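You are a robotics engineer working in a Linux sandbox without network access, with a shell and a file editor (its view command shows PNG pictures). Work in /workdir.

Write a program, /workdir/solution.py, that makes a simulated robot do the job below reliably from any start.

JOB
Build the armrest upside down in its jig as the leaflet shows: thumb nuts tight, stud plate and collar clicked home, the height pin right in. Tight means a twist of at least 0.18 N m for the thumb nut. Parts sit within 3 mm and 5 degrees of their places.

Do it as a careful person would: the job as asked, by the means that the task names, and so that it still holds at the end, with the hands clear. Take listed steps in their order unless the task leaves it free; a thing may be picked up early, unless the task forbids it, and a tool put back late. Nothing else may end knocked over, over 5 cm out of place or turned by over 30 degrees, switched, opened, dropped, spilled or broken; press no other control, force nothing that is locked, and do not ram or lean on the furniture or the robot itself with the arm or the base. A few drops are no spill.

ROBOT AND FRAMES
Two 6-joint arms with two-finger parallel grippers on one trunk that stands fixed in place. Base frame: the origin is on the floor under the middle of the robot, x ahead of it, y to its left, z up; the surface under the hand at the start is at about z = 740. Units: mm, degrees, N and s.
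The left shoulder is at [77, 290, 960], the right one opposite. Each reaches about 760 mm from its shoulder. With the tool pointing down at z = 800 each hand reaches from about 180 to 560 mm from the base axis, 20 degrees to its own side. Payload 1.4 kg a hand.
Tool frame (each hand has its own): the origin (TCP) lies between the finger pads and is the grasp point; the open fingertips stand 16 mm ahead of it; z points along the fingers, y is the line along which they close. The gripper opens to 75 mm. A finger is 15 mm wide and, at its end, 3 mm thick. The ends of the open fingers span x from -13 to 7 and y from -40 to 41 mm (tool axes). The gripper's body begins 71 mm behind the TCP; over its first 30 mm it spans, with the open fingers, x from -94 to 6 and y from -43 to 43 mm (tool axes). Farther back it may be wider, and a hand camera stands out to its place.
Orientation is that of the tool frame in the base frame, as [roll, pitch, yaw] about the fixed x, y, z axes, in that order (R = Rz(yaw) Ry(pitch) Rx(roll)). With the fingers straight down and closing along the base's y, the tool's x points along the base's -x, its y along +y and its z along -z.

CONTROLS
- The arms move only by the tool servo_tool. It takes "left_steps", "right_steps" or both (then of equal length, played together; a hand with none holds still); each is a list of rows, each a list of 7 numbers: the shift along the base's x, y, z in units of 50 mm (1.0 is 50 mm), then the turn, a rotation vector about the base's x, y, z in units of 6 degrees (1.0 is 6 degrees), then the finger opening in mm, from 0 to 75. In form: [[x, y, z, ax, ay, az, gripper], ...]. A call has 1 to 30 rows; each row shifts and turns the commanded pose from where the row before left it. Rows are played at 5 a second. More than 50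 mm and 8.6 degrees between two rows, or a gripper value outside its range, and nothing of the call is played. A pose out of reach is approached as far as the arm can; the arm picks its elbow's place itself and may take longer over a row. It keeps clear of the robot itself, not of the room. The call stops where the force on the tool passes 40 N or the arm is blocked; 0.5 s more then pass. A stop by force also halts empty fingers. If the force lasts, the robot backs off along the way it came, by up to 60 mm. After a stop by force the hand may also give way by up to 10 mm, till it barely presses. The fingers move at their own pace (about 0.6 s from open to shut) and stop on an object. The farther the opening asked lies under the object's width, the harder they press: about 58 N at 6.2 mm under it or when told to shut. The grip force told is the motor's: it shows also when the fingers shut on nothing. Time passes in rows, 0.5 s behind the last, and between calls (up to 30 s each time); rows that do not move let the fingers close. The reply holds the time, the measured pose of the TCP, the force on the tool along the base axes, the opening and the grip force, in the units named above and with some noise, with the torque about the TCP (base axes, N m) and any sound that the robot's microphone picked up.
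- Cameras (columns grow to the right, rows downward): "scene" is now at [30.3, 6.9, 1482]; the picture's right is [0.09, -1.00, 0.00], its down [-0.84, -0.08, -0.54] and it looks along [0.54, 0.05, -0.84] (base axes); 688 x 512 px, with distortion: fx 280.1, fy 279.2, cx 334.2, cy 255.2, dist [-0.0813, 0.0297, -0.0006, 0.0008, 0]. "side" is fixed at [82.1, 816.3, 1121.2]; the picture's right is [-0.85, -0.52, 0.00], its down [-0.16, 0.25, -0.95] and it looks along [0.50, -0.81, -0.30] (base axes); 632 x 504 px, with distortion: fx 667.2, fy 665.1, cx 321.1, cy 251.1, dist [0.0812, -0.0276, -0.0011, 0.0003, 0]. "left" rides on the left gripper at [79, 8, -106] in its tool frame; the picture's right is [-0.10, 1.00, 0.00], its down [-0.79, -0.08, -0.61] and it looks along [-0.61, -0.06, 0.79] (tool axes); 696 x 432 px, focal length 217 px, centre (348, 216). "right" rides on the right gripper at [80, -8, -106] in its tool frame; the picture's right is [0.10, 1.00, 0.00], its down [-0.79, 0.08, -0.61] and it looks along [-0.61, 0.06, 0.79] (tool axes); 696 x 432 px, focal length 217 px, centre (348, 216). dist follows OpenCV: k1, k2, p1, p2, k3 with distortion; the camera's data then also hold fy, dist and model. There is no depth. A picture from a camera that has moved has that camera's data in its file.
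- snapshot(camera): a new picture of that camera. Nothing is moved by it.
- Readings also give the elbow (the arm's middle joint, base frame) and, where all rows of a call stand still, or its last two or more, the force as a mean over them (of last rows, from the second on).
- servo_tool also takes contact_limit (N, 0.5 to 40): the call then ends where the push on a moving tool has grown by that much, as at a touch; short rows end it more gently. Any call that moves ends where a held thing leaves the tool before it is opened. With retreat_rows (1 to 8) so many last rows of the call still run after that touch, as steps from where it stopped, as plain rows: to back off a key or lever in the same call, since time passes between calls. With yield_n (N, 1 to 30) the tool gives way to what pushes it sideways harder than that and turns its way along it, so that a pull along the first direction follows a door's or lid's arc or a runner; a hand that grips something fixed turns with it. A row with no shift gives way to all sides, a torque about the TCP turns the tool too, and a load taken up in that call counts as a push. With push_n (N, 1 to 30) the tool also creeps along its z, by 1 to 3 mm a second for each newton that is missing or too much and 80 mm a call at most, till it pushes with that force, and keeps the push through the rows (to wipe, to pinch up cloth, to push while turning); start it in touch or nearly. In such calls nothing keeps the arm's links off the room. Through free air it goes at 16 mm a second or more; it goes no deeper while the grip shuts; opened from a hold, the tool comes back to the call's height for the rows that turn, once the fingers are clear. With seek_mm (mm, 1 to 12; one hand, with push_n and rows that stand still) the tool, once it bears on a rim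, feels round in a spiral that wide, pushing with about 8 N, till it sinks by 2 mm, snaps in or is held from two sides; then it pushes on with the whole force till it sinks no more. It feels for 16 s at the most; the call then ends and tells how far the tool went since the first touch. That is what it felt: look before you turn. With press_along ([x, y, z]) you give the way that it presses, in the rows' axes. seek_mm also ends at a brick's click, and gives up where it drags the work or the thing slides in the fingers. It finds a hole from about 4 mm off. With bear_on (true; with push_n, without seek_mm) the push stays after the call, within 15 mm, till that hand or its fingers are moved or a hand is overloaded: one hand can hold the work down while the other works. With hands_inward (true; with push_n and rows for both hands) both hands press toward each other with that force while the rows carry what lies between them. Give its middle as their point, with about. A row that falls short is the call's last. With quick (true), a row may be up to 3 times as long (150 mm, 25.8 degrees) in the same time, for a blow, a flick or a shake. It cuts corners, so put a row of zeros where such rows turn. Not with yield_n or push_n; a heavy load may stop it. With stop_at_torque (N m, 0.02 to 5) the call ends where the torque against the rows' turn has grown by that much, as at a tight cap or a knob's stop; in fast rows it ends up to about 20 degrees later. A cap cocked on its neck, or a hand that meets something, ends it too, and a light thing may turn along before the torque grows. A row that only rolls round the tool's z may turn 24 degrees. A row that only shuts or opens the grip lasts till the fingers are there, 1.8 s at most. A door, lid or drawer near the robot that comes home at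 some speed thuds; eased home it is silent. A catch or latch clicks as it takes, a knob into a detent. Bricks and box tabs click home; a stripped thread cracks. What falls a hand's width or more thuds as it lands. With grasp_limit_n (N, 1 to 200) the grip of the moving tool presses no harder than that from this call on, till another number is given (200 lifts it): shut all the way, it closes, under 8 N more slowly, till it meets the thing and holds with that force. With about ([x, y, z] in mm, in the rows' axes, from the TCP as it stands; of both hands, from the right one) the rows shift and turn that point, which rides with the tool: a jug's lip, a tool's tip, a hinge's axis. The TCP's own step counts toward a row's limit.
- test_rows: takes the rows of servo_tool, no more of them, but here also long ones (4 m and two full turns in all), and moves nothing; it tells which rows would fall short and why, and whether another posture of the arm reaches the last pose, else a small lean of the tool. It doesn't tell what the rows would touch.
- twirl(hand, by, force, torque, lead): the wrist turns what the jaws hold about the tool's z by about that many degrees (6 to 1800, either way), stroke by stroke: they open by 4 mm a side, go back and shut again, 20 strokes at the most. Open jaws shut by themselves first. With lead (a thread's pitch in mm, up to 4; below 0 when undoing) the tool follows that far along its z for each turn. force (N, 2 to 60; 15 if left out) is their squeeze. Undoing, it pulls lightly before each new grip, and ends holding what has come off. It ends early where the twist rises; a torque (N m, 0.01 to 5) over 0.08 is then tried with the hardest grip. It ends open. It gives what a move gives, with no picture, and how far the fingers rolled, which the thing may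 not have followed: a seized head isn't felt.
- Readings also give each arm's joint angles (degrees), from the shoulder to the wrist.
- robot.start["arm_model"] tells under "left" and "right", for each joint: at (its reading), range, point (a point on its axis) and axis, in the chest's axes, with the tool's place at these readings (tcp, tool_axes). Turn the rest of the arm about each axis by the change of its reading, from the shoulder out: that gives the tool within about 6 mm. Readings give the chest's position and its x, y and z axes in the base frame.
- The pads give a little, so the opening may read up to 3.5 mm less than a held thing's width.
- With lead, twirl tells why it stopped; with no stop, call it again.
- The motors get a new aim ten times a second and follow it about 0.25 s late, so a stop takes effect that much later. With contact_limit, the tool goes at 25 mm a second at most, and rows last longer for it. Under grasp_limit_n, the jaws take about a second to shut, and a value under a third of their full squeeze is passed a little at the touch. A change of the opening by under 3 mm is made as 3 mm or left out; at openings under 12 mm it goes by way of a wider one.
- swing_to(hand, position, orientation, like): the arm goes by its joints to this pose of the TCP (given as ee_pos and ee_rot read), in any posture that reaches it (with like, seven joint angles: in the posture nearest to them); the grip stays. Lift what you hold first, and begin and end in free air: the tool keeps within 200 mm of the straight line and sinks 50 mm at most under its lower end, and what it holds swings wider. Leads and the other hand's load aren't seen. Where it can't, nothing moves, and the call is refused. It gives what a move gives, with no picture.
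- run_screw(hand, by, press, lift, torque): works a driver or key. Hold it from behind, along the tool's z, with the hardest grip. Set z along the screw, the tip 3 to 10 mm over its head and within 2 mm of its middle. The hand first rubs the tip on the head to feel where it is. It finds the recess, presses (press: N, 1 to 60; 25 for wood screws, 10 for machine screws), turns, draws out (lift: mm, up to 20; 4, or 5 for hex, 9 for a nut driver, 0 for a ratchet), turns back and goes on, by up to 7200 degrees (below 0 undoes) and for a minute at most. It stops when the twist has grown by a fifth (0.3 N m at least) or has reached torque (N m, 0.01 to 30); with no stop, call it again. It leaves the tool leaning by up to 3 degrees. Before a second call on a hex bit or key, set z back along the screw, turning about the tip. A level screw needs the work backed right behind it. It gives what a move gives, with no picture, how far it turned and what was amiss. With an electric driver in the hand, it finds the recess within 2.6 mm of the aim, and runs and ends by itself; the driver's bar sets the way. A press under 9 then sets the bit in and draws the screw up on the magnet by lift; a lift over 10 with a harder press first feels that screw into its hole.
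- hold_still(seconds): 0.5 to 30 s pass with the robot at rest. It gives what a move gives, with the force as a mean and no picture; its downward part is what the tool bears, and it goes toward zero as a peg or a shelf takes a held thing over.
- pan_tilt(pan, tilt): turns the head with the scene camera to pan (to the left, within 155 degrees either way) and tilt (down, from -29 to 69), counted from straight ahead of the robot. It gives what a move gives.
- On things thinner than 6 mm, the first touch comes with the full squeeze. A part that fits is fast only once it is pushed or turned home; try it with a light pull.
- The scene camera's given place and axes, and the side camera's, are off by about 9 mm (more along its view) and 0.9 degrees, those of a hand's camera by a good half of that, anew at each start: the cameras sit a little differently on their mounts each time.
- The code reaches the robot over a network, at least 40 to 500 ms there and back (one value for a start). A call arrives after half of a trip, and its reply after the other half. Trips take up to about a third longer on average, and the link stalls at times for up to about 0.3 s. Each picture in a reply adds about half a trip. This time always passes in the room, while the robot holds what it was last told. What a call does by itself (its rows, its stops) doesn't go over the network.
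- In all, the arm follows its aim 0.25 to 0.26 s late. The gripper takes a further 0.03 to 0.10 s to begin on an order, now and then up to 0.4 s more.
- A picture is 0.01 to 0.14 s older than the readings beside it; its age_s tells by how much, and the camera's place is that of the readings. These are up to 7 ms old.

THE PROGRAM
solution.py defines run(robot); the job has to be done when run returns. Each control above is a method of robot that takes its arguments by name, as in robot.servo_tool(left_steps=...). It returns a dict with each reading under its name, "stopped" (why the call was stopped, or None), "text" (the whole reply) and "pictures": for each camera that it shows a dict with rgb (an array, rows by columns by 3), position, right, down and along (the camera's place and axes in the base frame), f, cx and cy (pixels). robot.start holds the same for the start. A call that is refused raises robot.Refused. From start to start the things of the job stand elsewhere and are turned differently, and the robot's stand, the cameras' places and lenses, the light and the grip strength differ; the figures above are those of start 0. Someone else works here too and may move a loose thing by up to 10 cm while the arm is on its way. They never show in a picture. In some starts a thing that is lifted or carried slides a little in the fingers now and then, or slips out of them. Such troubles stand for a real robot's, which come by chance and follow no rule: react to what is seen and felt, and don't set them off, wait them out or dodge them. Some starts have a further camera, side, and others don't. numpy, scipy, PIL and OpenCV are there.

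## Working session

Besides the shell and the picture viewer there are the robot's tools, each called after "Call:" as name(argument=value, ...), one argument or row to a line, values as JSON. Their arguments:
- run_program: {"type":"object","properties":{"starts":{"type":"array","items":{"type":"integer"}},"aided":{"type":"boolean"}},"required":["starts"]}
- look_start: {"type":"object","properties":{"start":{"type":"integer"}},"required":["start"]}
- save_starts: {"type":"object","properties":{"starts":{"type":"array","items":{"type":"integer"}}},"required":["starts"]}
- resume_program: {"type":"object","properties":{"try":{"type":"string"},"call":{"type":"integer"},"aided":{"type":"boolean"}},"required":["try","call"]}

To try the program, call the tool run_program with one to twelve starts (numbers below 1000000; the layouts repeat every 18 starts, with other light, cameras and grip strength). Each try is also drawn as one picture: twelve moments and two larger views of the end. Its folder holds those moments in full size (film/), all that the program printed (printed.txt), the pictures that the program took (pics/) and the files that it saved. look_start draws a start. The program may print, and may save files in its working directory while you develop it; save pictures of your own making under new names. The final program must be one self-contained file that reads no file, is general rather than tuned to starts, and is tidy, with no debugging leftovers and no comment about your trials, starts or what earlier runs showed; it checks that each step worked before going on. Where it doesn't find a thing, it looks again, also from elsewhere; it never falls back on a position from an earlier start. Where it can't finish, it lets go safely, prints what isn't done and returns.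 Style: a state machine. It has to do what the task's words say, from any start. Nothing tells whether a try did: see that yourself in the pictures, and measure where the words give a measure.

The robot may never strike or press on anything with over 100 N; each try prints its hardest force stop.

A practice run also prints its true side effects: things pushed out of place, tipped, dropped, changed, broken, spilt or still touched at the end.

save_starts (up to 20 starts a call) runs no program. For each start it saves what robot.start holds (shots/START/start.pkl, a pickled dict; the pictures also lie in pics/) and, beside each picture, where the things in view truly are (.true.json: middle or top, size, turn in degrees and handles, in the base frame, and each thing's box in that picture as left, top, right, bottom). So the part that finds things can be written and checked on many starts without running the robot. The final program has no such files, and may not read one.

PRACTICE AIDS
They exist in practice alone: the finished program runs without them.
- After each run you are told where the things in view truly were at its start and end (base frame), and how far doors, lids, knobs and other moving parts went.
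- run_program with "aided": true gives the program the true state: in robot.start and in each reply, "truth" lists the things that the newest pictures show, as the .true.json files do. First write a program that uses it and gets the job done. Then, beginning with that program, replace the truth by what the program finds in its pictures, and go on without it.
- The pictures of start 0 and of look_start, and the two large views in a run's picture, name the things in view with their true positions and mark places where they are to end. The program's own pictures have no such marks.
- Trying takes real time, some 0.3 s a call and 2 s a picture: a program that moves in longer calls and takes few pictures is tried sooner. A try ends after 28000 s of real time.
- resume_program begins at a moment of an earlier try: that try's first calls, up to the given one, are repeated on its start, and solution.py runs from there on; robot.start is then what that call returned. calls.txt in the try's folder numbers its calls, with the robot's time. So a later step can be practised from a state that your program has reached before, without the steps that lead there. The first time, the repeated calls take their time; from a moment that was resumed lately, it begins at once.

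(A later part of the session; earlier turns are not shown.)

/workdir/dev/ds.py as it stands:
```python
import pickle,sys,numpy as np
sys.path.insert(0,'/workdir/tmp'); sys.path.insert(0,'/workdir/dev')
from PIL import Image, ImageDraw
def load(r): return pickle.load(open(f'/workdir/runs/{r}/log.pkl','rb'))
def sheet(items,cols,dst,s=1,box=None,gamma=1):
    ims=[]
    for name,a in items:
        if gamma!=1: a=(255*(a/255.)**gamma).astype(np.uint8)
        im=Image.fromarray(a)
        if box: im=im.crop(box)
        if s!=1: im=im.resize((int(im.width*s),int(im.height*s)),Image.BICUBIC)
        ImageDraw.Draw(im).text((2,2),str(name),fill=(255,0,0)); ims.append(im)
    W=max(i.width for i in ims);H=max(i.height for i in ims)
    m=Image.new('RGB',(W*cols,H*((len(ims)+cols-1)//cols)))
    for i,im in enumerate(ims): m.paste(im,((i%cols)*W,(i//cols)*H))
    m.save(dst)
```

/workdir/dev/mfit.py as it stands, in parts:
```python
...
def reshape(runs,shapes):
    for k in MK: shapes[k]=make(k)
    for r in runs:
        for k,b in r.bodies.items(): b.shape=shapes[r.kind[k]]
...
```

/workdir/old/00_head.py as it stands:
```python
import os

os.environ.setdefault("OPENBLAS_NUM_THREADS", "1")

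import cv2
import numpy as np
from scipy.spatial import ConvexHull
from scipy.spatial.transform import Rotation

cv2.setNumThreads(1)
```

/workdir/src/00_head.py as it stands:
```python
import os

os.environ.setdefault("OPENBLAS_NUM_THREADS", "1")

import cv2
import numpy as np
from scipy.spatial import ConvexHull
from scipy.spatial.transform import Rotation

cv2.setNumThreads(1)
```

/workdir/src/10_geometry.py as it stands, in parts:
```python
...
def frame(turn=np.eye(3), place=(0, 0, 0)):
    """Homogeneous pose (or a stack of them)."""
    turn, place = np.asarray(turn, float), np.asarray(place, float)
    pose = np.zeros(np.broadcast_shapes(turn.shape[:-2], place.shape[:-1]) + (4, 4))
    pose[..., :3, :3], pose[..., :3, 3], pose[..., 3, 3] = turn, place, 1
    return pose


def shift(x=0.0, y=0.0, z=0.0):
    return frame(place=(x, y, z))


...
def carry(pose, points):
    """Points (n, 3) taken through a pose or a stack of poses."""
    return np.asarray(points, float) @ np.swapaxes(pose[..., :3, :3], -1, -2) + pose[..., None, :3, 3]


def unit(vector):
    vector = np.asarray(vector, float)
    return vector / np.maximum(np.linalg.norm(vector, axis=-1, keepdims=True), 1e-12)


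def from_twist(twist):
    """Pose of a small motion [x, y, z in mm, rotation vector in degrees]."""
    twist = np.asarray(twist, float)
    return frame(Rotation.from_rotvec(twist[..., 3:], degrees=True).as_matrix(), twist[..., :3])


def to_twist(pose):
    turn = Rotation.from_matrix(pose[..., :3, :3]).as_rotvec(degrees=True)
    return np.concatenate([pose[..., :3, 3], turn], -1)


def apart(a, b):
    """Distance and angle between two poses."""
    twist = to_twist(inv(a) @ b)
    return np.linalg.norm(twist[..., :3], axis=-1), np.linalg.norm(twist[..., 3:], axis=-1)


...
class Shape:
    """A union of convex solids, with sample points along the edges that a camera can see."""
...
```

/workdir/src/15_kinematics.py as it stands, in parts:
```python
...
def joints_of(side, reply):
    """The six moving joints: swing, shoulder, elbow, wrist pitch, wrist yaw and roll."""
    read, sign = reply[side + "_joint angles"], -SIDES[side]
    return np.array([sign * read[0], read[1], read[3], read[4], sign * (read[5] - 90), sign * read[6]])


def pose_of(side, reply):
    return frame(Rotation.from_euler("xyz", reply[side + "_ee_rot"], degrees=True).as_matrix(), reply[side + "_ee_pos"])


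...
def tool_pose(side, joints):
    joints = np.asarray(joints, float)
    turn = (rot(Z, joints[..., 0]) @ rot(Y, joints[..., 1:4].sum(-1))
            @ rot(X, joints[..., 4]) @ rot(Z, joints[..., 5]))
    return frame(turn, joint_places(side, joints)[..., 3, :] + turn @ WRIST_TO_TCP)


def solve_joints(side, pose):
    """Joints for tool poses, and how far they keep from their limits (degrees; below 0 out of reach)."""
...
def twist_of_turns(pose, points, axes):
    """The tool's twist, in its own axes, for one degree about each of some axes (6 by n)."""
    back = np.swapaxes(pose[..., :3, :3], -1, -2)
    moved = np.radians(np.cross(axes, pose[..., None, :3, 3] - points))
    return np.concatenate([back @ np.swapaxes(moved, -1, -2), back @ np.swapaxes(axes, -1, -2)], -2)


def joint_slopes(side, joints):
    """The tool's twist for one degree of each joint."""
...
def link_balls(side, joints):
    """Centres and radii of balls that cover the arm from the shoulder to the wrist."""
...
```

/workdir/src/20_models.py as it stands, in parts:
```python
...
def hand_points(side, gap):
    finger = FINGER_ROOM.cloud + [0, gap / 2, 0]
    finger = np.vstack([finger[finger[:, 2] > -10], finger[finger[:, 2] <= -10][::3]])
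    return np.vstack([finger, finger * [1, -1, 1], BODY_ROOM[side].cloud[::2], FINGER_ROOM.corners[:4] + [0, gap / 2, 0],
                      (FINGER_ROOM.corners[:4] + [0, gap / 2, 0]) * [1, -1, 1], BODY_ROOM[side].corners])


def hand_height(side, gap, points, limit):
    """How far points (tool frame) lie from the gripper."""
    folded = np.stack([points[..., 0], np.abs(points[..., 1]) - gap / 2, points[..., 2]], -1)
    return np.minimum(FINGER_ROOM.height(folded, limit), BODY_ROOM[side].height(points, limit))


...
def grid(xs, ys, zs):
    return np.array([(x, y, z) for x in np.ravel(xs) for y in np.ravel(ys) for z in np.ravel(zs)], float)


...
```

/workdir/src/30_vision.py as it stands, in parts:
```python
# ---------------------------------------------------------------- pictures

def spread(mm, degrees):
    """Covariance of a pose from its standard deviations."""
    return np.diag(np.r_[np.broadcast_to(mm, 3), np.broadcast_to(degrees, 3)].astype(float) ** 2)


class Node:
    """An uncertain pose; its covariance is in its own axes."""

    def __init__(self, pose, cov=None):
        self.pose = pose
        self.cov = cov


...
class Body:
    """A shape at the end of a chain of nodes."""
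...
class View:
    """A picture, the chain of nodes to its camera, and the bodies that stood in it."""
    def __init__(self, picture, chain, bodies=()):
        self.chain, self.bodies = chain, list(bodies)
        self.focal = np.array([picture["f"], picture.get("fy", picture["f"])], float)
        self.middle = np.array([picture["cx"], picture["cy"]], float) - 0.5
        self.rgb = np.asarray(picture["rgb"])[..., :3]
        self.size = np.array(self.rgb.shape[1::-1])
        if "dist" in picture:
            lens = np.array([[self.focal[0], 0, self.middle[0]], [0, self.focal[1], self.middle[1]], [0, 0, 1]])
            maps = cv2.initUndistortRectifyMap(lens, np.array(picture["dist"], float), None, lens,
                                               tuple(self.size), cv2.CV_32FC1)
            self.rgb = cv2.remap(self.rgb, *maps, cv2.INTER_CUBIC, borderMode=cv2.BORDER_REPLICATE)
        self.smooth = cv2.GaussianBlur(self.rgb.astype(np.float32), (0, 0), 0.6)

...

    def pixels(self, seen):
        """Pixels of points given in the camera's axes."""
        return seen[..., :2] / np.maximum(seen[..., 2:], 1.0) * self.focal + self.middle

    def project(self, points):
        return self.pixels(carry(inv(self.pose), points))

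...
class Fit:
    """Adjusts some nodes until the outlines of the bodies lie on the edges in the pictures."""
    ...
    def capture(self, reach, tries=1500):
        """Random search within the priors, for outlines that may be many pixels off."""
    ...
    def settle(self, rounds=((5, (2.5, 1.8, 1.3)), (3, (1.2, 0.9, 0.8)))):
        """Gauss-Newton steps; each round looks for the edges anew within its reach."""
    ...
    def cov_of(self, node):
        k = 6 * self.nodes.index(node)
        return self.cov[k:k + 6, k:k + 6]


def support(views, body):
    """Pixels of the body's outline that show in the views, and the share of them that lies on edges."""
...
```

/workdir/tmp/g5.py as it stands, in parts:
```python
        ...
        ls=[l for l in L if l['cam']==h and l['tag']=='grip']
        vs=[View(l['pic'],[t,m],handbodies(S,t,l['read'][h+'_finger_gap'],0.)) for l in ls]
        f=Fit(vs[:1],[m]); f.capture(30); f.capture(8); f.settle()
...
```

```bash
cd /workdir; cat > src/40_world.py <<'E'
# ---------------------------------------------------------------- what is known of the bench

class Probe:
    """Something that rides with the tool, ready to be tested against other bodies."""

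    def __init__(self, points, height):
        self.points, self.height = points, height
        self.middle = (points.min(0) + points.max(0)) / 2
        self.radius = np.linalg.norm(points - self.middle, axis=1).max()

    @classmethod
    def of_hand(cls, side, gap):
        return cls(hand_points(side, gap), lambda points, limit: hand_height(side, gap, points, limit))

    @classmethod
    def of_shape(cls, shape, pose=np.eye(4)):
        return cls(carry(pose, shape.cloud), lambda points, limit: shape.height(carry(inv(pose), points), limit))

    def clearance(self, poses, bodies, limit=20.0):
        """The least distance to the bodies at each pose, up to a limit."""
        least = np.full(len(poses), float(limit))
        for body in bodies:
            shape, local = body.shape, inv(body.pose) @ poses
            middles = carry(local, [self.middle])[:, 0]
            near = np.flatnonzero(shape.height(middles, self.radius + limit) < self.radius + limit)
            for first in range(0, len(near), 48):
                some = near[first:first + 48]
                least[some] = np.minimum(least[some], shape.height(carry(local[some], self.points), limit).min(1))
                reach = np.linalg.norm(shape.cloud - middles[some, None], axis=2) < self.radius + limit
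                cloud = shape.cloud[reach.any(0)]
                if len(cloud):
                    least[some] = np.minimum(least[some], self.height(carry(inv(local[some]), cloud), limit).min(1))
        return least


class Part:
    """One loose part; it has a body while it is known where it lies."""

    def __init__(self, kind):
        self.kind = kind
        self.body = None
        self.seated = False

    @property
    def node(self):
        return self.body.chain[-1]

    @property
    def pose(self):
        return self.body.pose

    @property
    def middle(self):
        return carry(self.pose, [self.kind.shape.centre])[0]

    def put(self, pose, cov):
        self.body = Body(self.kind.shape, [Node(pose, cov)])


class World:
    """The bench with all that stands on it, in the bench frame."""

    def __init__(self, base):
        self.base = base
        self.bench = Body(BENCH, [])
        self.rests = Body(RESTS, [], trust=0, blur=1)
        self.room = Body(ROOM, [])
        self.stand = Body(STAND, [Node(base)], trust=0, blur=8)
        self.leaflet = Body(LEAFLET, [Node(shift(190, -25), spread((25, 30, 0.1), (0.05, 0.05, 3)))], trust=0.3)
        self.unknown = [Body(Shape([box((-600, 400), (-600, 600), (0, 115))], step=2000), [])]
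        self.parts = [Part(kind) for kind in KINDS]

    def lying(self, but=()):
        return [part for part in self.parts if part.body and part not in but]

    def in_sight(self):
        return [self.bench, self.rests, self.leaflet, self.stand] + [part.body for part in self.lying()]

    def obstacles(self, but=()):
        return ([self.room, self.bench, self.rests, self.leaflet, self.stand] + self.unknown
                + [part.body for part in self.lying(but)])


def log_colour(rgb):
    return np.log(np.asarray(rgb, np.float32) + 4)


def find_bench(picture):
    """The pose of the robot's base in the bench frame, from the three boards in a scene picture."""
    camera = Node(camera_pose(picture), spread(9, 1))
    view, cell, half = View(picture, [camera]), 8.0, 60
    ground = grid(np.arange(-500, 1500, cell), np.arange(-1200, 1200, cell), TABLE_HEIGHT + BOARD).reshape(250, 300, 3)
    colour = log_colour(view.smooth)
    warmth = cv2.remap(colour[..., 0] - colour[..., 2], view.project(ground).astype(np.float32), None,
                       cv2.INTER_LINEAR, borderMode=cv2.BORDER_REPLICATE)
    warmth = np.clip(warmth, *np.percentile(warmth, (5, 99)))
    patch = grid(*2 * [np.arange(-half, half + 1) * cell], BOARD / 2).reshape(2 * half + 1, 2 * half + 1, 3)
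    best = []
    for yaw in np.arange(-90, 91, 3.0):
        height = BENCH.height(patch @ rot(Z, yaw), 60)
        wood, around = height <= 0, (height > 4) & (height < 50)
        template = wood / wood.sum() - around / around.sum()
        score = cv2.matchTemplate(warmth, template.astype(np.float32), cv2.TM_CCORR)
        middles = ground[half:-half, half:-half]
        score -= np.maximum(np.linalg.norm(middles[..., :2], axis=2) - 650, 0) * 1e-3
        i, j = np.unravel_index(score.argmax(), score.shape)
        best.append((score[i, j], yaw, *middles[i, j, :2]))
    _, yaw, x, y = max(best)
    bench = Node(frame(rot(Z, yaw), (x, y, TABLE_HEIGHT)), spread((8, 8, 0.01), (0.01, 0.01, 2)))
    view.bodies = [Body(BENCH, [bench])]
    fit = Fit([view], [camera, bench])
    fit.capture(8)
    fit.settle()
    if support([view], view.bodies[0])[1] < 0.3:
        return None
    world = World(inv(bench.pose))
    view.chain, view.bodies = [Node(world.base @ camera.pose)], [world.leaflet]
    fit = Fit([view], world.leaflet.chain)
    fit.capture(26, tries=3000)
    fit.settle()
    world.leaflet.chain[0].cov = spread((4, 4, 0.1), (0.05, 0.05, 1))
    return world
E
python - <<'E'
s=open('/workdir/src/30_vision.py').read()
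s=s.replace('''class Node:''','''def camera_pose(picture):
    """The camera's pose in the base frame as the picture gives it."""
    u, _, v = np.linalg.svd(np.c_[picture["right"], picture["down"], picture["along"]])
    return frame(u @ v, picture["position"])


class Node:''',1)
s=s.replace("        self.focal = np.array([picture","        self.picture = picture\n        self.focal = np.array([picture") if False else s
open('/workdir/src/30_vision.py','w').write(s)
E
cat > src/50_arm.py <<'E'
# ---------------------------------------------------------------- one arm with its camera

class Trouble(Exception):
    """Something went otherwise than planned; the step is to be looked at anew."""


class Calibration:
    """Learns from pictures of the bench how the true pose of a tool differs from its reading."""

    SWAYS = [(30.0, np.inf, 1.2, 0.25), (8.0, 4.0, 0.5, 0.12)]  # reach in joint degrees and in pictures, mm, degrees
    JITTER = spread(0.2, 0.05)
    PLAY = np.array([0.14, 0.05, 0.03, 0.03, 0.02, 0.02])

    def __init__(self, side):
        self.side = side
        self.joints, self.rows, self.misses, self.noises, self.times = [], [], [], [], []
        self.weights = np.zeros(self.features(np.zeros(6), np.zeros(6)).shape[1])
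        self.count = 0

    def features(self, joints, slack):
        """Twists of the tool for one standard deviation of each cause: the stand, zero points, flex, play, mount."""
        pose, slopes = tool_pose(self.side, joints), joint_slopes(self.side, joints)
        back = np.swapaxes(pose[..., :3, :3], -1, -2)
        axes = np.broadcast_to(np.eye(3), back.shape)
        load = np.einsum("...k,...kj->...j", pose[..., 2, :3], slopes[..., :3, :]) / [9, 8, 6, 4, 3, 3]
        return np.concatenate([
            np.concatenate([back, 0 * back], -2) * [9, 9, 3],
            twist_of_turns(pose, np.array([500, 0, TABLE_HEIGHT]), axes) * [0.2, 0.2, 1.0],
            slopes * [0.6, 1.3, 1.3, 2.3, 1.5, 2.5],
            slopes * load[..., None, :] * 0.8,
            slopes * slack[..., None, :] * 0.05,
            np.broadcast_to(np.sqrt(spread(1.0, 0.35)), slopes.shape)], -1)

    def sway(self, joints, time):
        """Covariance of the unexplained rest with that of each sample (..., samples, 6)."""
        far = np.sum(((joints[..., None, :] - np.array(self.joints)) * [1, 1, 1, 0.7, 0.7, 0.4]) ** 2, -1)
        age = np.abs(np.asarray(time)[..., None] - np.array(self.times))
        return sum(np.exp(-0.5 * far / reach ** 2 - age / memory)[..., None] * np.diag(spread(mm, degrees))
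                   for reach, memory, mm, degrees in self.SWAYS)

    def play(self, joints, slack):
        return (joint_slopes(self.side, joints) @ (slack * self.PLAY)[..., None])[..., 0]

    def learn(self, joints, slack, miss, noise):
        samples = self.joints, self.rows, self.misses, self.noises, self.times
        new = joints, self.features(joints, slack), miss - self.play(joints, slack), noise + self.JITTER, self.count
        for kept, value in zip(samples, new):
            kept.append(value)
            if len(kept) > 70:
                del kept[12]
        self.count += 1
        n, rows = len(self.joints), np.vstack(self.rows)
        cov = np.einsum("ijk,kl->ikjl", self.sway(np.array(self.joints), self.times), np.eye(6))
        cov[np.arange(n), :, np.arange(n)] += self.noises
        self.info = np.linalg.inv(cov.reshape(6 * n, 6 * n) + rows @ rows.T)
        self.pulls = (self.info @ np.concatenate(self.misses)).reshape(n, 6)
        self.weights = rows.T @ self.pulls.ravel()

    def miss(self, joints, slack):
        """The twist from the read pose to the true one."""
        miss = self.features(joints, slack) @ self.weights + self.play(joints, slack)
        return miss + np.sum(self.sway(joints, self.count - 0.5) * self.pulls, -2) if self.joints else miss

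    def doubt(self, joints, slack):
        row = self.features(joints, slack)
        cov = row @ row.T + self.JITTER + sum(spread(mm, degrees) for _, _, mm, degrees in self.SWAYS)
        if self.joints:
            shared = row @ np.vstack(self.rows).T + np.hstack([np.diag(s) for s in self.sway(joints, self.count - 0.5)])
            cov = cov - shared @ self.info @ shared.T
        return cov


def steps_between(poses):
    """Shifts and turns (base axes) that lead from each pose to the next."""
    turns = Rotation.from_matrix(poses[1:, :3, :3] @ np.swapaxes(poses[:-1, :3, :3], 1, 2))
    return np.c_[np.diff(poses[:, :3, 3], axis=0), turns.as_rotvec(degrees=True)]


def straight(start, end, shares):
    """Poses along the straight way between two poses."""
    return start @ from_twist(np.asarray(shares)[:, None] * to_twist(inv(start) @ end))


def eased(count):
    """Shares of a way for so many rows, with a gentle start and end."""
    weights = np.minimum(np.minimum(np.arange(1, count + 1), np.arange(count, 0, -1)), 2.5)
    return np.r_[0, np.cumsum(weights)] / weights.sum()


class Arm:
    """Moves one arm to true poses in the bench frame, and looks with its camera."""

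    HOME = {"left": np.array([25, -5, 112, 73, 0, 0.0]), "right": np.array([-5, -15, 115, 73, 0, 0.0])}
    MARGIN = 11.0

    def __init__(self, robot, side):
        self.robot, self.side = robot, side
        self.world = self.other = None
        self.calibration = Calibration(side)
        self.dice = np.random.default_rng(1)
        self.mount = self.given_mount = None
        self.held = self.hold = None
        self.order = 75.0
        self.slack, self.joints = np.zeros(6), joints_of(side, robot.start)
        self.note(robot.start)

    # ------------------------------------------------ readings

    def note(self, reply):
        self.reply = reply
        self.gap = reply[self.side + "_finger_gap"]
        self.note_pose(pose_of(self.side, reply))

    def note_pose(self, read):
        self.read = read
        self.note_joints(solve_joints(self.side, read)[0])

    def note_joints(self, joints):
        """The links lag behind the motors by the play of the gears."""
        self.slack = np.clip(self.slack - (joints - self.joints) / 0.15, -1, 1)
        self.joints = joints

    @property
    def pose(self):
        return self.world.base @ self.read @ from_twist(self.calibration.miss(self.joints, self.slack))

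    def pose_at(self, joints):
        return self.world.base @ tool_pose(self.side, joints) @ from_twist(self.calibration.miss(joints, 0 * joints))

    def aim(self, poses):
        """The readings at which the tool is truly at these poses, their joints, and the room to the limits."""
        wanted = inv(self.world.base) @ poses
        joints, room = solve_joints(self.side, wanted)
        for _ in range(2):
            read = wanted @ inv(from_twist(self.calibration.miss(joints, 0 * joints)))
            joints, room = solve_joints(self.side, read)
        return read, joints, room

    def reaches(self, poses):
        """Joints and room for many poses; those far out of reach are not worked out exactly."""
        joints, room = solve_joints(self.side, inv(self.world.base) @ poses)
        close = np.flatnonzero(room > -22)
        for first in range(0, len(close), 1000):
            some = close[first:first + 1000]
            _, joints[some], room[some] = self.aim(poses[some])
        return joints, room

    # ------------------------------------------------ room to move

    def balls(self, joints):
        centres, radii = link_balls(self.side, joints)
        hand = carry(tool_pose(self.side, joints), [(-44, 0, -110), (-40, 0, -55), (-5, 0, -10), (80, 0, -115)])
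        return carry(self.world.base, np.concatenate([centres, hand], -2)), np.r_[radii, 55, 70, 50, 35]

    def link_room(self, joints, limit=20.0):
        """How far the links keep from the bench and the other arm, and the hand from its own arm."""
        centres, radii = self.balls(joints)
        room = np.full(len(joints), limit)
        for body in self.world.obstacles(but=[self.held]):
            height = body.shape.height(carry(inv(body.pose), centres[:, 2:-4]), 70 + limit) - radii[2:-4]
            room = np.minimum(room, height.min(1))
        others, other_radii = self.other.balls(self.other.joints)
        between = np.linalg.norm(centres[:, :, None] - others, axis=3) - radii[:, None] - other_radii
        own = np.linalg.norm(centres[:, -4:, None] - centres[:, None, :8], axis=3) - radii[-4:, None] - radii[:8]
        return np.minimum(room, np.minimum(between.min((1, 2)) - 10, own.min((1, 2))))

    def free_room(self, joints, limit=20.0):
        """How far arm, hand and load keep from everything at these joints."""
        poses, bodies = self.pose_at(joints), self.world.obstacles(but=[self.held])
        room = np.minimum(self.link_room(joints, limit),
                          Probe.of_hand(self.side, self.gap).clearance(poses, bodies, limit))
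        if self.held:
            load = Probe.of_shape(self.held.kind.shape, self.hold.pose)
            centres, radii = self.balls(joints)
            own = load.height(carry(inv(poses), centres[:, :11]), 70 + limit) - radii[:11]
            room = np.minimum(room, np.minimum(load.clearance(poses, bodies, limit), own.min(1)))
        return room

    def sweep(self, start, end):
        """About how many millimetres the hand and its load move between two sets of joints."""
        return np.linalg.norm((end - start) * [8, 8, 7, 4.5, 3.5, 2.5], axis=-1)

    def route(self, goal):
        """Joints through which the arm gets to a goal without coming near anything."""
        start = self.joints
        ends = np.minimum(self.free_room(np.array([start, goal])), self.MARGIN) - 0.5

        def free(a, b):
            joints = np.linspace(a, b, int(self.sweep(a, b) / 12) + 2)
            need = np.minimum(ends[0] + 0.08 * self.sweep(start, joints), ends[1] + 0.08 * self.sweep(goal, joints))
            need = np.minimum(need, self.MARGIN)
            return all((self.free_room(joints[k::3], self.MARGIN) >= need[k::3]).all() for k in range(min(3, len(joints))))

        if free(start, goal):
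            return [goal]
        trees = [[start]], [[goal]]
        for attempt in range(40):
            vias = start + self.dice.uniform(0, 1, (12, 1)) * (goal - start) + [0, -8, 0, 4, 0, 0]
            vias += self.dice.normal(size=(12, 6)) * [5, 8, 10, 10, 10, 15] * (0.6 + attempt / 12)
            vias = np.clip(vias, JOINT_RANGE[:, 0] + [6, 6, 25, 6, 15, 6], JOINT_RANGE[:, 1] - [6, 6, 15, 6, 15, 6])
            vias = vias[self.free_room(vias) > self.MARGIN + 3]
            for via in sorted(vias, key=lambda via: self.sweep(start, via) + self.sweep(via, goal))[:4]:
                joined = []
                for tree in trees:
                    nearest = min(tree, key=lambda way: self.sweep(way[-1], via))
                    way = next((way + [via] for way in (tree[0], nearest)[:len(tree)] if free(way[-1], via)), None)
                    if way:
                        tree.append(way)
                        joined.append(way)
                if len(joined) == 2:
                    return joined[0][1:] + joined[1][-2::-1]
        raise Trouble(f"the {self.side} arm finds no free way")

    # ------------------------------------------------ moves

    def play(self, steps, **options):
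        """Plays shifts and turns (base axes, mm and degrees); tells why they were stopped, if they were."""
        rows = np.c_[np.asarray(steps, float) / [50, 50, 50, 6, 6, 6], np.full(len(steps), self.order)].tolist()
        for first in range(0, len(rows), 30):
            self.note(self.robot.servo_tool(**{self.side + "_steps": rows[first:first + 30]}, **options))
            if self.reply["stopped"]:
                break
        return self.reply["stopped"]

    def swing(self, way):
        """Moves through some sets of joints."""
        corners = np.array([self.joints] + list(way))
        lengths = np.r_[0, np.cumsum(self.sweep(corners[:-1], corners[1:]) + 1e-6)]
        most = np.array([36, 8.0] if self.held is None else [28, 7.0])
        for count in range(1, 400):
            joints = np.array([np.interp(eased(count) * lengths[-1], lengths, column) for column in corners.T]).T
            steps = steps_between(tool_pose(self.side, joints))
            if (np.linalg.norm(steps.reshape(-1, 2, 3), axis=2) < most).all():
                break
        slack = self.slack
        stopped = self.play(steps)
        if stopped:
            raise Trouble(f"the {self.side} arm was stopped on its way: {stopped}")
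        reached = self.joints
        self.slack, self.joints = slack, joints[0]
        for passed in joints[1:]:
            self.note_joints(passed)
        self.joints = reached
        if apart(self.read, tool_pose(self.side, corners[-1]))[0] > 25:
            raise Trouble(f"the {self.side} arm fell short")

    def travel(self, goal):
        self.swing(self.route(goal))

    def go_home(self):
        if self.sweep(self.joints, self.HOME[self.side]) > 40:
            self.travel(self.HOME[self.side])

    def line(self, pose, pace=15.0, gain=1.0, **options):
        """Moves straight to a true pose, by at most so many millimetres a row."""
        wanted = inv(self.world.base) @ pose
        joints = self.joints
        slack = self.slack
        for _ in range(3):
            read = wanted @ inv(from_twist(self.calibration.miss(joints, slack)))
            joints = solve_joints(self.side, read)[0]
            slack = np.clip(self.slack - (joints - self.joints) / 0.15, -1, 1)
        distance, angle = apart(self.read, read)
        count = int(max(distance / pace, angle / min(pace / 2, 6))) + 1
        return self.play(steps_between(straight(self.read, read, gain * eased(count + (count > 2)))), **options)

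    def arrive(self, pose, within=1.5, tries=4, pace=15.0):
        """Moves straight to a pose and makes up for what friction and sag hold back."""
        for attempt in range(tries):
            distance, angle = apart(self.pose, pose)
            if max(distance, 1.5 * angle) < within:
                break
            stopped = self.line(pose, pace, gain=1.0 if distance > 3 else 0.75)
            if stopped:
                raise Trouble(f"the {self.side} hand was stopped: {stopped}")

    def grip(self, opening, **options):
        self.order = float(np.clip(opening, 0, 75))
        self.play(np.zeros((1, 6)), **options)

    # ------------------------------------------------ the camera

    def snapshot(self):
        return self.robot.snapshot(camera=self.side)["pictures"][self.side]

    def hand_bodies(self, tool, trust=0.0):
        return ([Body(FINGERS[sign], [tool, Node(shift(y=sign * self.gap / 2))], trust, 0.9 * (trust == 0)) for sign in (1, -1)]
                + [Body(PALM_SHAPE, [tool], 0, 1)])

    def find_mount(self):
        """Finds from the fingers' outlines where the camera truly sits on the hand."""
        tool, views = Node(np.eye(4)), []
        mount = Node(None, spread(4.5, 0.3))
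        for opening in (30, 75):
            self.grip(opening)
            self.play(np.zeros((2, 6)))
            picture = self.snapshot()
            views.append(View(picture, [tool, mount], self.hand_bodies(tool, trust=1.0)))
        mount.pose = self.given_mount = inv(self.read) @ camera_pose(picture)
        fit = Fit(views, [mount])
        fit.capture(30)
        fit.capture(8)
        fit.settle()
        self.mount = Node(mount.pose)
        self.lens = views[0]
        return min(support(views, finger)[1] for view in views for finger in view.bodies[:2] for views in [[view]]) > 0.4

    def look(self, loose=()):
        """Takes a picture, places the hand and the loose parts by it, and returns it if the bench fits."""
        picture = self.snapshot()
        self.note_pose(camera_pose(picture) @ inv(self.given_mount))
        start, doubt = self.pose, self.calibration.doubt(self.joints, self.slack)
        tool = Node(start)
        bodies = [body for body in self.world.in_sight() if not self.held or body is not self.held.body]
        view = View(picture, [tool, self.mount], bodies + self.hand_bodies(tool) + self.other.as_seen())
        if self.held:
            self.held.body = Body(self.held.kind.shape, [tool, self.hold])
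            view.bodies.append(self.held.body)
        nodes = [part.node for part in loose if part.body]
        before = [node.pose for node in nodes]
        for widen in (1.5, 5.0):
            tool.pose, tool.cov = start, doubt * widen ** 2
            for node, pose in zip(nodes, before):
                node.pose = pose
            fit = Fit([view], [tool] + nodes + self.world.leaflet.chain)
            Fit([view.without(loose)], [tool]).capture(int(np.clip(3.5 * np.sqrt(np.trace(tool.cov)), 6, 44)))
            for part in loose:
                if part.body and np.trace(part.node.cov) > 1.5:
                    Fit([view], [part.node]).capture(int(np.clip(2.5 * np.sqrt(np.trace(part.node.cov)), 6, 30)))
            fit.settle()
            counts = np.array([support([view], body) for body in [self.world.bench] + [p.body for p in self.world.lying()]])
            view.quality = counts[:, 0] @ counts[:, 1] / max(counts[:, 0].sum(), 1)
            if view.quality > 0.42 and counts[:, 0].sum() > 500:
                break
        else:
            for node, pose in zip(nodes, before):
                node.pose = pose
            tool.pose = start
            return None
        for node in nodes:
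            node.cov = fit.cov_of(node) + spread(0.15, 0.15)
        tool.cov = fit.cov_of(tool)
        self.calibration.learn(self.joints, self.slack, to_twist(inv(self.world.base @ self.read) @ tool.pose), tool.cov)
        return view

    def as_seen(self):
        """The hand as a thing in the way of the other camera."""
        return [Body(BODY_ROOM[self.side], [Node(self.pose)], 0, 25)]

    def shows(self, cameras, points):
        """How well cameras (n) would show points (m): pixels a millimetre, 0 behind the hand or outside."""
        mask = np.ones(self.lens.size[::-1], np.uint8)
        for body in self.hand_bodies(Node(np.eye(4))) + ([Body(self.held.kind.shape, [self.hold])] if self.held else []):
            for solid in body.shape.solids:
                corners = self.lens.pixels(carry(inv(self.mount.pose) @ body.pose, solid.points))
                cv2.fillConvexPoly(mask, cv2.convexHull(np.clip(corners, -3000, 3000).astype(np.int32)), 0)
        mask = cv2.erode(mask, np.ones((17, 17)), borderValue=0)
        seen = carry(inv(cameras), points)
        pixels = np.clip(self.lens.pixels(seen), 0, self.lens.size - 1).astype(int)
        return mask[pixels[..., 1], pixels[..., 0]] * (seen[..., 2] > 30) * self.lens.focal[0] / np.linalg.norm(seen, axis=-1)

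    def viewpoints(self, targets, distances, count=5000):
        """Random joints from which the camera looks down on one of the targets, with the camera's poses."""
        uniform = self.dice.uniform
        ray = unit(np.c_[uniform(-0.7, 0.7, count), uniform(-0.7, -0.15, count), np.ones(count)])
        across = unit(np.cross(Y, ray))
        sight = rot(Z, uniform(0, 360, count)) @ rot(Y, 180 - np.degrees(np.arccos(uniform(0.5, 1, count))))
        turn = sight @ rot(Z, uniform(0, 360, count)) @ np.stack([across, np.cross(ray, across), ray], 1)
        cameras = frame(turn, targets[self.dice.integers(len(targets), size=count)] - sight[..., 2] * uniform(*distances, (count, 1)))
        joints, room = self.reaches(cameras @ inv(self.mount.pose))
        easy = (room > 7) & (np.abs(joints[:, 4]) < 70) & (joints[:, 2] < 155) & (joints[:, 3] > -55)
        return joints[easy], cameras[easy]

    def visit_best(self, joints, worth):
        """Goes to the worthiest of some viewpoints that is free; tells whether there was one."""
        order = np.argsort(-worth)[:400]
        for first in range(0, len(order), 25):
            some = order[first:first + 25]
            for k in some[(self.free_room(joints[some]) > self.MARGIN + 5) & (worth[some] > 0)][:2]:
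                try:
                    self.travel(joints[k])
                    return True
                except Trouble:
                    continue
        return False
E
python - <<'E'
s=open('/workdir/src/30_vision.py').read()
s=s.replace('''    def pixels(self, seen):''','''    def without(self, parts):
        """The same picture with some parts only in the way."""
        view, doubtful = copy.copy(self), [part.body for part in parts]
        view.bodies = [Body(body.shape, body.chain, 0, 1) if body in doubtful else body for body in self.bodies]
        return view

    def pixels(self, seen):''',1)
open('/workdir/src/30_vision.py','w').write(s)
s=open('/workdir/src/00_head.py').read().replace("import os\n","import copy\nimport os\n")
open('/workdir/src/00_head.py','w').write(s)
E
cat > tmp/t1.py <<'E'
import sys,time; sys.path.insert(0,'dev')
from lib import *
for r in ('006_start0','006_start2','006_start15','007_start2','007_start4'):
    t=time.time(); w=find_bench(load(r)[0]['pic']); print(r,to_twist(inv(w.base)),to_twist(inv(w.base)@w.leaflet.pose@shift(96.5)),round(time.time()-t,1))
for s in (1,3,5,6,7,8,9,10,17,35,53):
    st=pickle.load(open(f'shots/{s}/start.pkl','rb')); w=find_bench(st['pictures']['scene']); print(s,st['head pan, tilt'],w and (to_twist(inv(w.base)),to_twist(inv(w.base)@w.leaflet.pose@shift(96.5))))
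E
python tmp/t1.py
```

```text
Traceback (most recent call last):
  File "/workdir/tmp/t1.py", line 4, in <module>
    t=time.time(); w=find_bench(load(r)[0]['pic']); print(r,to_twist(inv(w.base)),to_twist(inv(w.base)@w.leaflet.pose@shift(96.5)),round(time.time()-t,1))
                     ~~~~~~~~~~^^^^^^^^^^^^^^^^^^^
  File "/workdir/src/40_world.py", line 103, in find_bench
    score = cv2.matchTemplate(warmth, template.astype(np.float32), cv2.TM_CCORR)
cv2.error: OpenCV(4.12.0) /io/opencv/modules/imgproc/src/templmatch.cpp:1168: error: (-215:Assertion failed) (depth == CV_8U || depth == CV_32F) && type == _templ.type() && _img.dims() <= 2 in function 'matchTemplate'
```

```bash
cd /workdir; sed -i 's/warmth = np.clip(warmth, \*np.percentile(warmth, (5, 99)))/warmth = np.clip(warmth, *np.percentile(warmth, (5, 99))).astype(np.float32)/' src/40_world.py; python tmp/t1.py
```

```text
006_start0 [508.45  54.23 740.    -0.     0.     0.66] [815.46  24.4  740.    -0.     0.     0.66] 0.4
006_start2 [506.19   0.55 740.    -0.     0.    -0.  ] [774.21 -26.89 740.    -0.    -0.     1.54] 0.4
006_start15 [570.32   0.7  740.    -0.    -0.    -0.09] [869.68 -14.33 740.    -0.    -0.     2.65] 0.5
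007_start2 [506.26   0.66 740.    -0.     0.    -0.02] [774.28 -26.92 740.    -0.    -0.     1.49] 0.5
007_start4 [517.07 -41.25 740.     0.     0.     0.36] [805.47 -62.81 740.    -0.    -0.     4.52] 0.5
1 [2.3, 56.7] (array([518.67,  47.4 , 740.  ,   0.  ,  -0.  ,   0.18]), array([830.17,  15.77, 740.  ,  -0.  ,   0.  ,   2.74]))
3 [4.7, 55.0] (array([501.69,  55.89, 740.  ,  -0.  ,   0.  ,   0.97]), array([814.88,  61.05, 740.  ,   0.  ,  -0.  ,   1.7 ]))
5 [1.5, 56.5] (array([507.59,  40.56, 740.  ,  -0.  ,   0.  ,   0.19]), array([810.32,  26.61, 740.  ,  -0.  ,   0.  ,  -0.15]))
6 [-5.0, 61.0] (array([565.33,   1.17, 740.  ,   0.  ,  -0.  ,   0.02]), array([875.44,   0.25, 740.  ,   0.  ,   0.  ,   0.41]))
7 [-5.7, 59.2] (array([506.55, -46.47, 740.  ,  -0.  ,   0.  ,   0.44]), array([798.03, -82.03, 740.  ,  -0.  ,   0.  ,   2.57]))
8 [6.6, 57.3] (array([552.54,   2.37, 740.  ,  -0.  ,   0.  ,  -0.09]), array([864.98,   2.63, 740.  ,   0.  ,   0.  ,  -0.15]))
9 [12.5, 54.4] (array([522.52,  57.34, 740.  ,  -0.  ,  -0.  ,   0.25]), array([813.18,  60.6 , 740.  ,   0.  ,   0.  ,   0.15]))
10 [-7.2, 66.3] (array([495.06, -66.8 , 740.  ,  -0.  ,   0.  ,   0.62]), array([759.57, -99.38, 740.  ,   0.  ,   0.  ,  -2.72]))
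17 [-29.2, 59.2] (array([ 459.03, -272.59,  740.  ,    0.  ,    0.  ,  -45.34]), array([ 597.19, -510.06,  740.  ,   -0.  ,    0.  ,  -43.24]))
35 [-32.3, 60.2] (array([ 475.77, -242.47,  740.  ,    0.  ,    0.  ,  -43.93]), array([ 625.93, -477.39,  739.99,   -0.  ,    0.  ,  -42.27]))
53 [-30.9, 59.9] (array([ 451.01, -262.91,  740.  ,   -0.  ,    0.  ,  -46.75]), array([ 586.17, -502.77,  740.  ,   -0.  ,   -0.  ,  -46.11]))
```

```bash
cd /workdir; ls -la . src dev tmp runs; wc -l src/*
```

```text
.:
total 48
drwxr-xr-x 10 agent agent 4096 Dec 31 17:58 .
drwxr-xr-x 22 root  root  4096 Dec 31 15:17 ..
drwxr-xr-x  3 agent agent 4096 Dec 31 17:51 dev
drwxr-xr-x  2 agent agent 4096 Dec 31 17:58 old
drwxr-xr-x  2 agent agent 4096 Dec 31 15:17 pics
drwxr-xr-x 11 agent agent 4096 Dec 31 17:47 runs
drwxr-xr-x 28 agent agent 4096 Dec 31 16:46 shots
-rw-r--r--  1 agent agent 1020 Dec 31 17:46 solution.py
drwxr-xr-x  2 agent agent 4096 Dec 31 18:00 src
drwxr-xr-x  3 agent agent 4096 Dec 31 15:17 start0
drwxr-xr-x  2 agent agent 4096 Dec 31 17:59 tmp

dev:
total 60
drwxr-xr-x  3 agent agent 4096 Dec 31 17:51 .
drwxr-xr-x 10 agent agent 4096 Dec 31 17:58 ..
drwxr-xr-x  2 agent agent 4096 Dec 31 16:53 __pycache__
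-rw-r--r--  1 agent agent  779 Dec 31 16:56 ds.py
-rw-r--r--  1 agent agent 3477 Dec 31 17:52 gfit.py
-rw-r--r--  1 agent agent 1502 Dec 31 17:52 gpar.json
-rw-r--r--  1 agent agent 1502 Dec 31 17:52 gpar2.json
-rw-r--r--  1 agent agent 5860 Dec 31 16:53 kin0.py
-rw-r--r--  1 agent agent 1297 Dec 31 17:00 lib.py
-rw-r--r--  1 agent agent 6064 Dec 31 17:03 mfit.py
-rw-r--r--  1 agent agent 2137 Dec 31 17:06 par.json
-rw-r--r--  1 agent agent 4794 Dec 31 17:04 pmodels.py

runs:
total 44
drwxr-xr-x 11 agent agent 4096 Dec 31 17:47 .
drwxr-xr-x 10 agent agent 4096 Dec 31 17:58 ..
drwxr-xr-x  3 agent agent 4096 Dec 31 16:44 002_start17
drwxr-xr-x  4 agent agent 4096 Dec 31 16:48 004_start0
drwxr-xr-x  4 agent agent 4096 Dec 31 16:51 005_start0
drwxr-xr-x  4 agent agent 4096 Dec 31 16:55 006_start0
drwxr-xr-x  4 agent agent 4096 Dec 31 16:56 006_start15
drwxr-xr-x  4 agent agent 4096 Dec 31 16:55 006_start2
drwxr-xr-x  4 agent agent 4096 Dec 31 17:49 007_start0
drwxr-xr-x  4 agent agent 4096 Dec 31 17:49 007_start2
drwxr-xr-x  4 agent agent 4096 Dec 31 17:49 007_start4

src:
total 88
drwxr-xr-x  2 agent agent  4096 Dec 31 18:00 .
drwxr-xr-x 10 agent agent  4096 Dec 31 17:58 ..
-rw-r--r--  1 agent agent   209 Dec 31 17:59 00_head.py
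-rw-r--r--  1 agent agent 10865 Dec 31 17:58 10_geometry.py
-rw-r--r--  1 agent agent  4419 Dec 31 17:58 15_kinematics.py
-rw-r--r--  1 agent agent 10196 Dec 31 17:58 20_models.py
-rw-r--r--  1 agent agent 12830 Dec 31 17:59 30_vision.py
-rw-r--r--  1 agent agent  5261 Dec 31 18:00 40_world.py
-rw-r--r--  1 agent agent 19746 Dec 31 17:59 50_arm.py

tmp:
total 9776
drwxr-xr-x  2 agent agent    4096 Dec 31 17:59 .
drwxr-xr-x 10 agent agent    4096 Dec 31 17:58 ..
-rw-r--r--  1 agent agent   24887 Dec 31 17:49 007_start2.pkl
-rw-r--r--  1 agent agent   24887 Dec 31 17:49 007_start4.pkl
-rw-r--r--  1 agent agent 1034851 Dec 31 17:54 a.png
-rw-r--r--  1 agent agent 1192274 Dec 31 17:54 b.png
-rw-r--r--  1 agent agent     338 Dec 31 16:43 crop.py
-rw-r--r--  1 agent agent     450 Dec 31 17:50 g1.py
-rw-r--r--  1 agent agent    1694 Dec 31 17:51 g2.py
-rw-r--r--  1 agent agent    1779 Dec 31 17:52 g3.py
-rw-r--r--  1 agent agent     404 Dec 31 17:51 g4.py
-rw-r--r--  1 agent agent     825 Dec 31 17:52 g5.py
-rw-r--r--  1 agent agent    2202 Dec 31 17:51 gn.pkl
-rw-r--r--  1 agent agent    1120 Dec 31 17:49 h1.py
-rw-r--r--  1 agent agent    1322 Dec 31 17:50 h2.py
-rw-r--r--  1 agent agent     539 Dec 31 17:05 k1.py
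-rw-r--r--  1 agent agent    1802 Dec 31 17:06 k2.py
-rw-r--r--  1 agent agent     547 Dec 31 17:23 lay.py
-rw-r--r--  1 agent agent     685 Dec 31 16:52 mont.py
-rw-r--r--  1 agent agent    1136 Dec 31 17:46 pairs.pkl
-rw-r--r--  1 agent agent     788 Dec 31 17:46 plan_g.py
-rw-r--r--  1 agent agent 2563877 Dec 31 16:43 side0.png
-rw-r--r--  1 agent agent 2644095 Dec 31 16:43 side1.png
-rw-r--r--  1 agent agent 2366408 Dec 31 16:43 side2.png
-rw-r--r--  1 agent agent   63404 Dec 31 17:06 state.pkl
-rw-r--r--  1 agent agent     534 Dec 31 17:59 t1.py
-rw-r--r--  1 agent agent     208 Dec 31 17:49 v1.py
   11 src/00_head.py
  241 src/10_geometry.py
   84 src/15_kinematics.py
  190 src/20_models.py
  267 src/30_vision.py
  122 src/40_world.py
  385 src/50_arm.py
 1300 total
```

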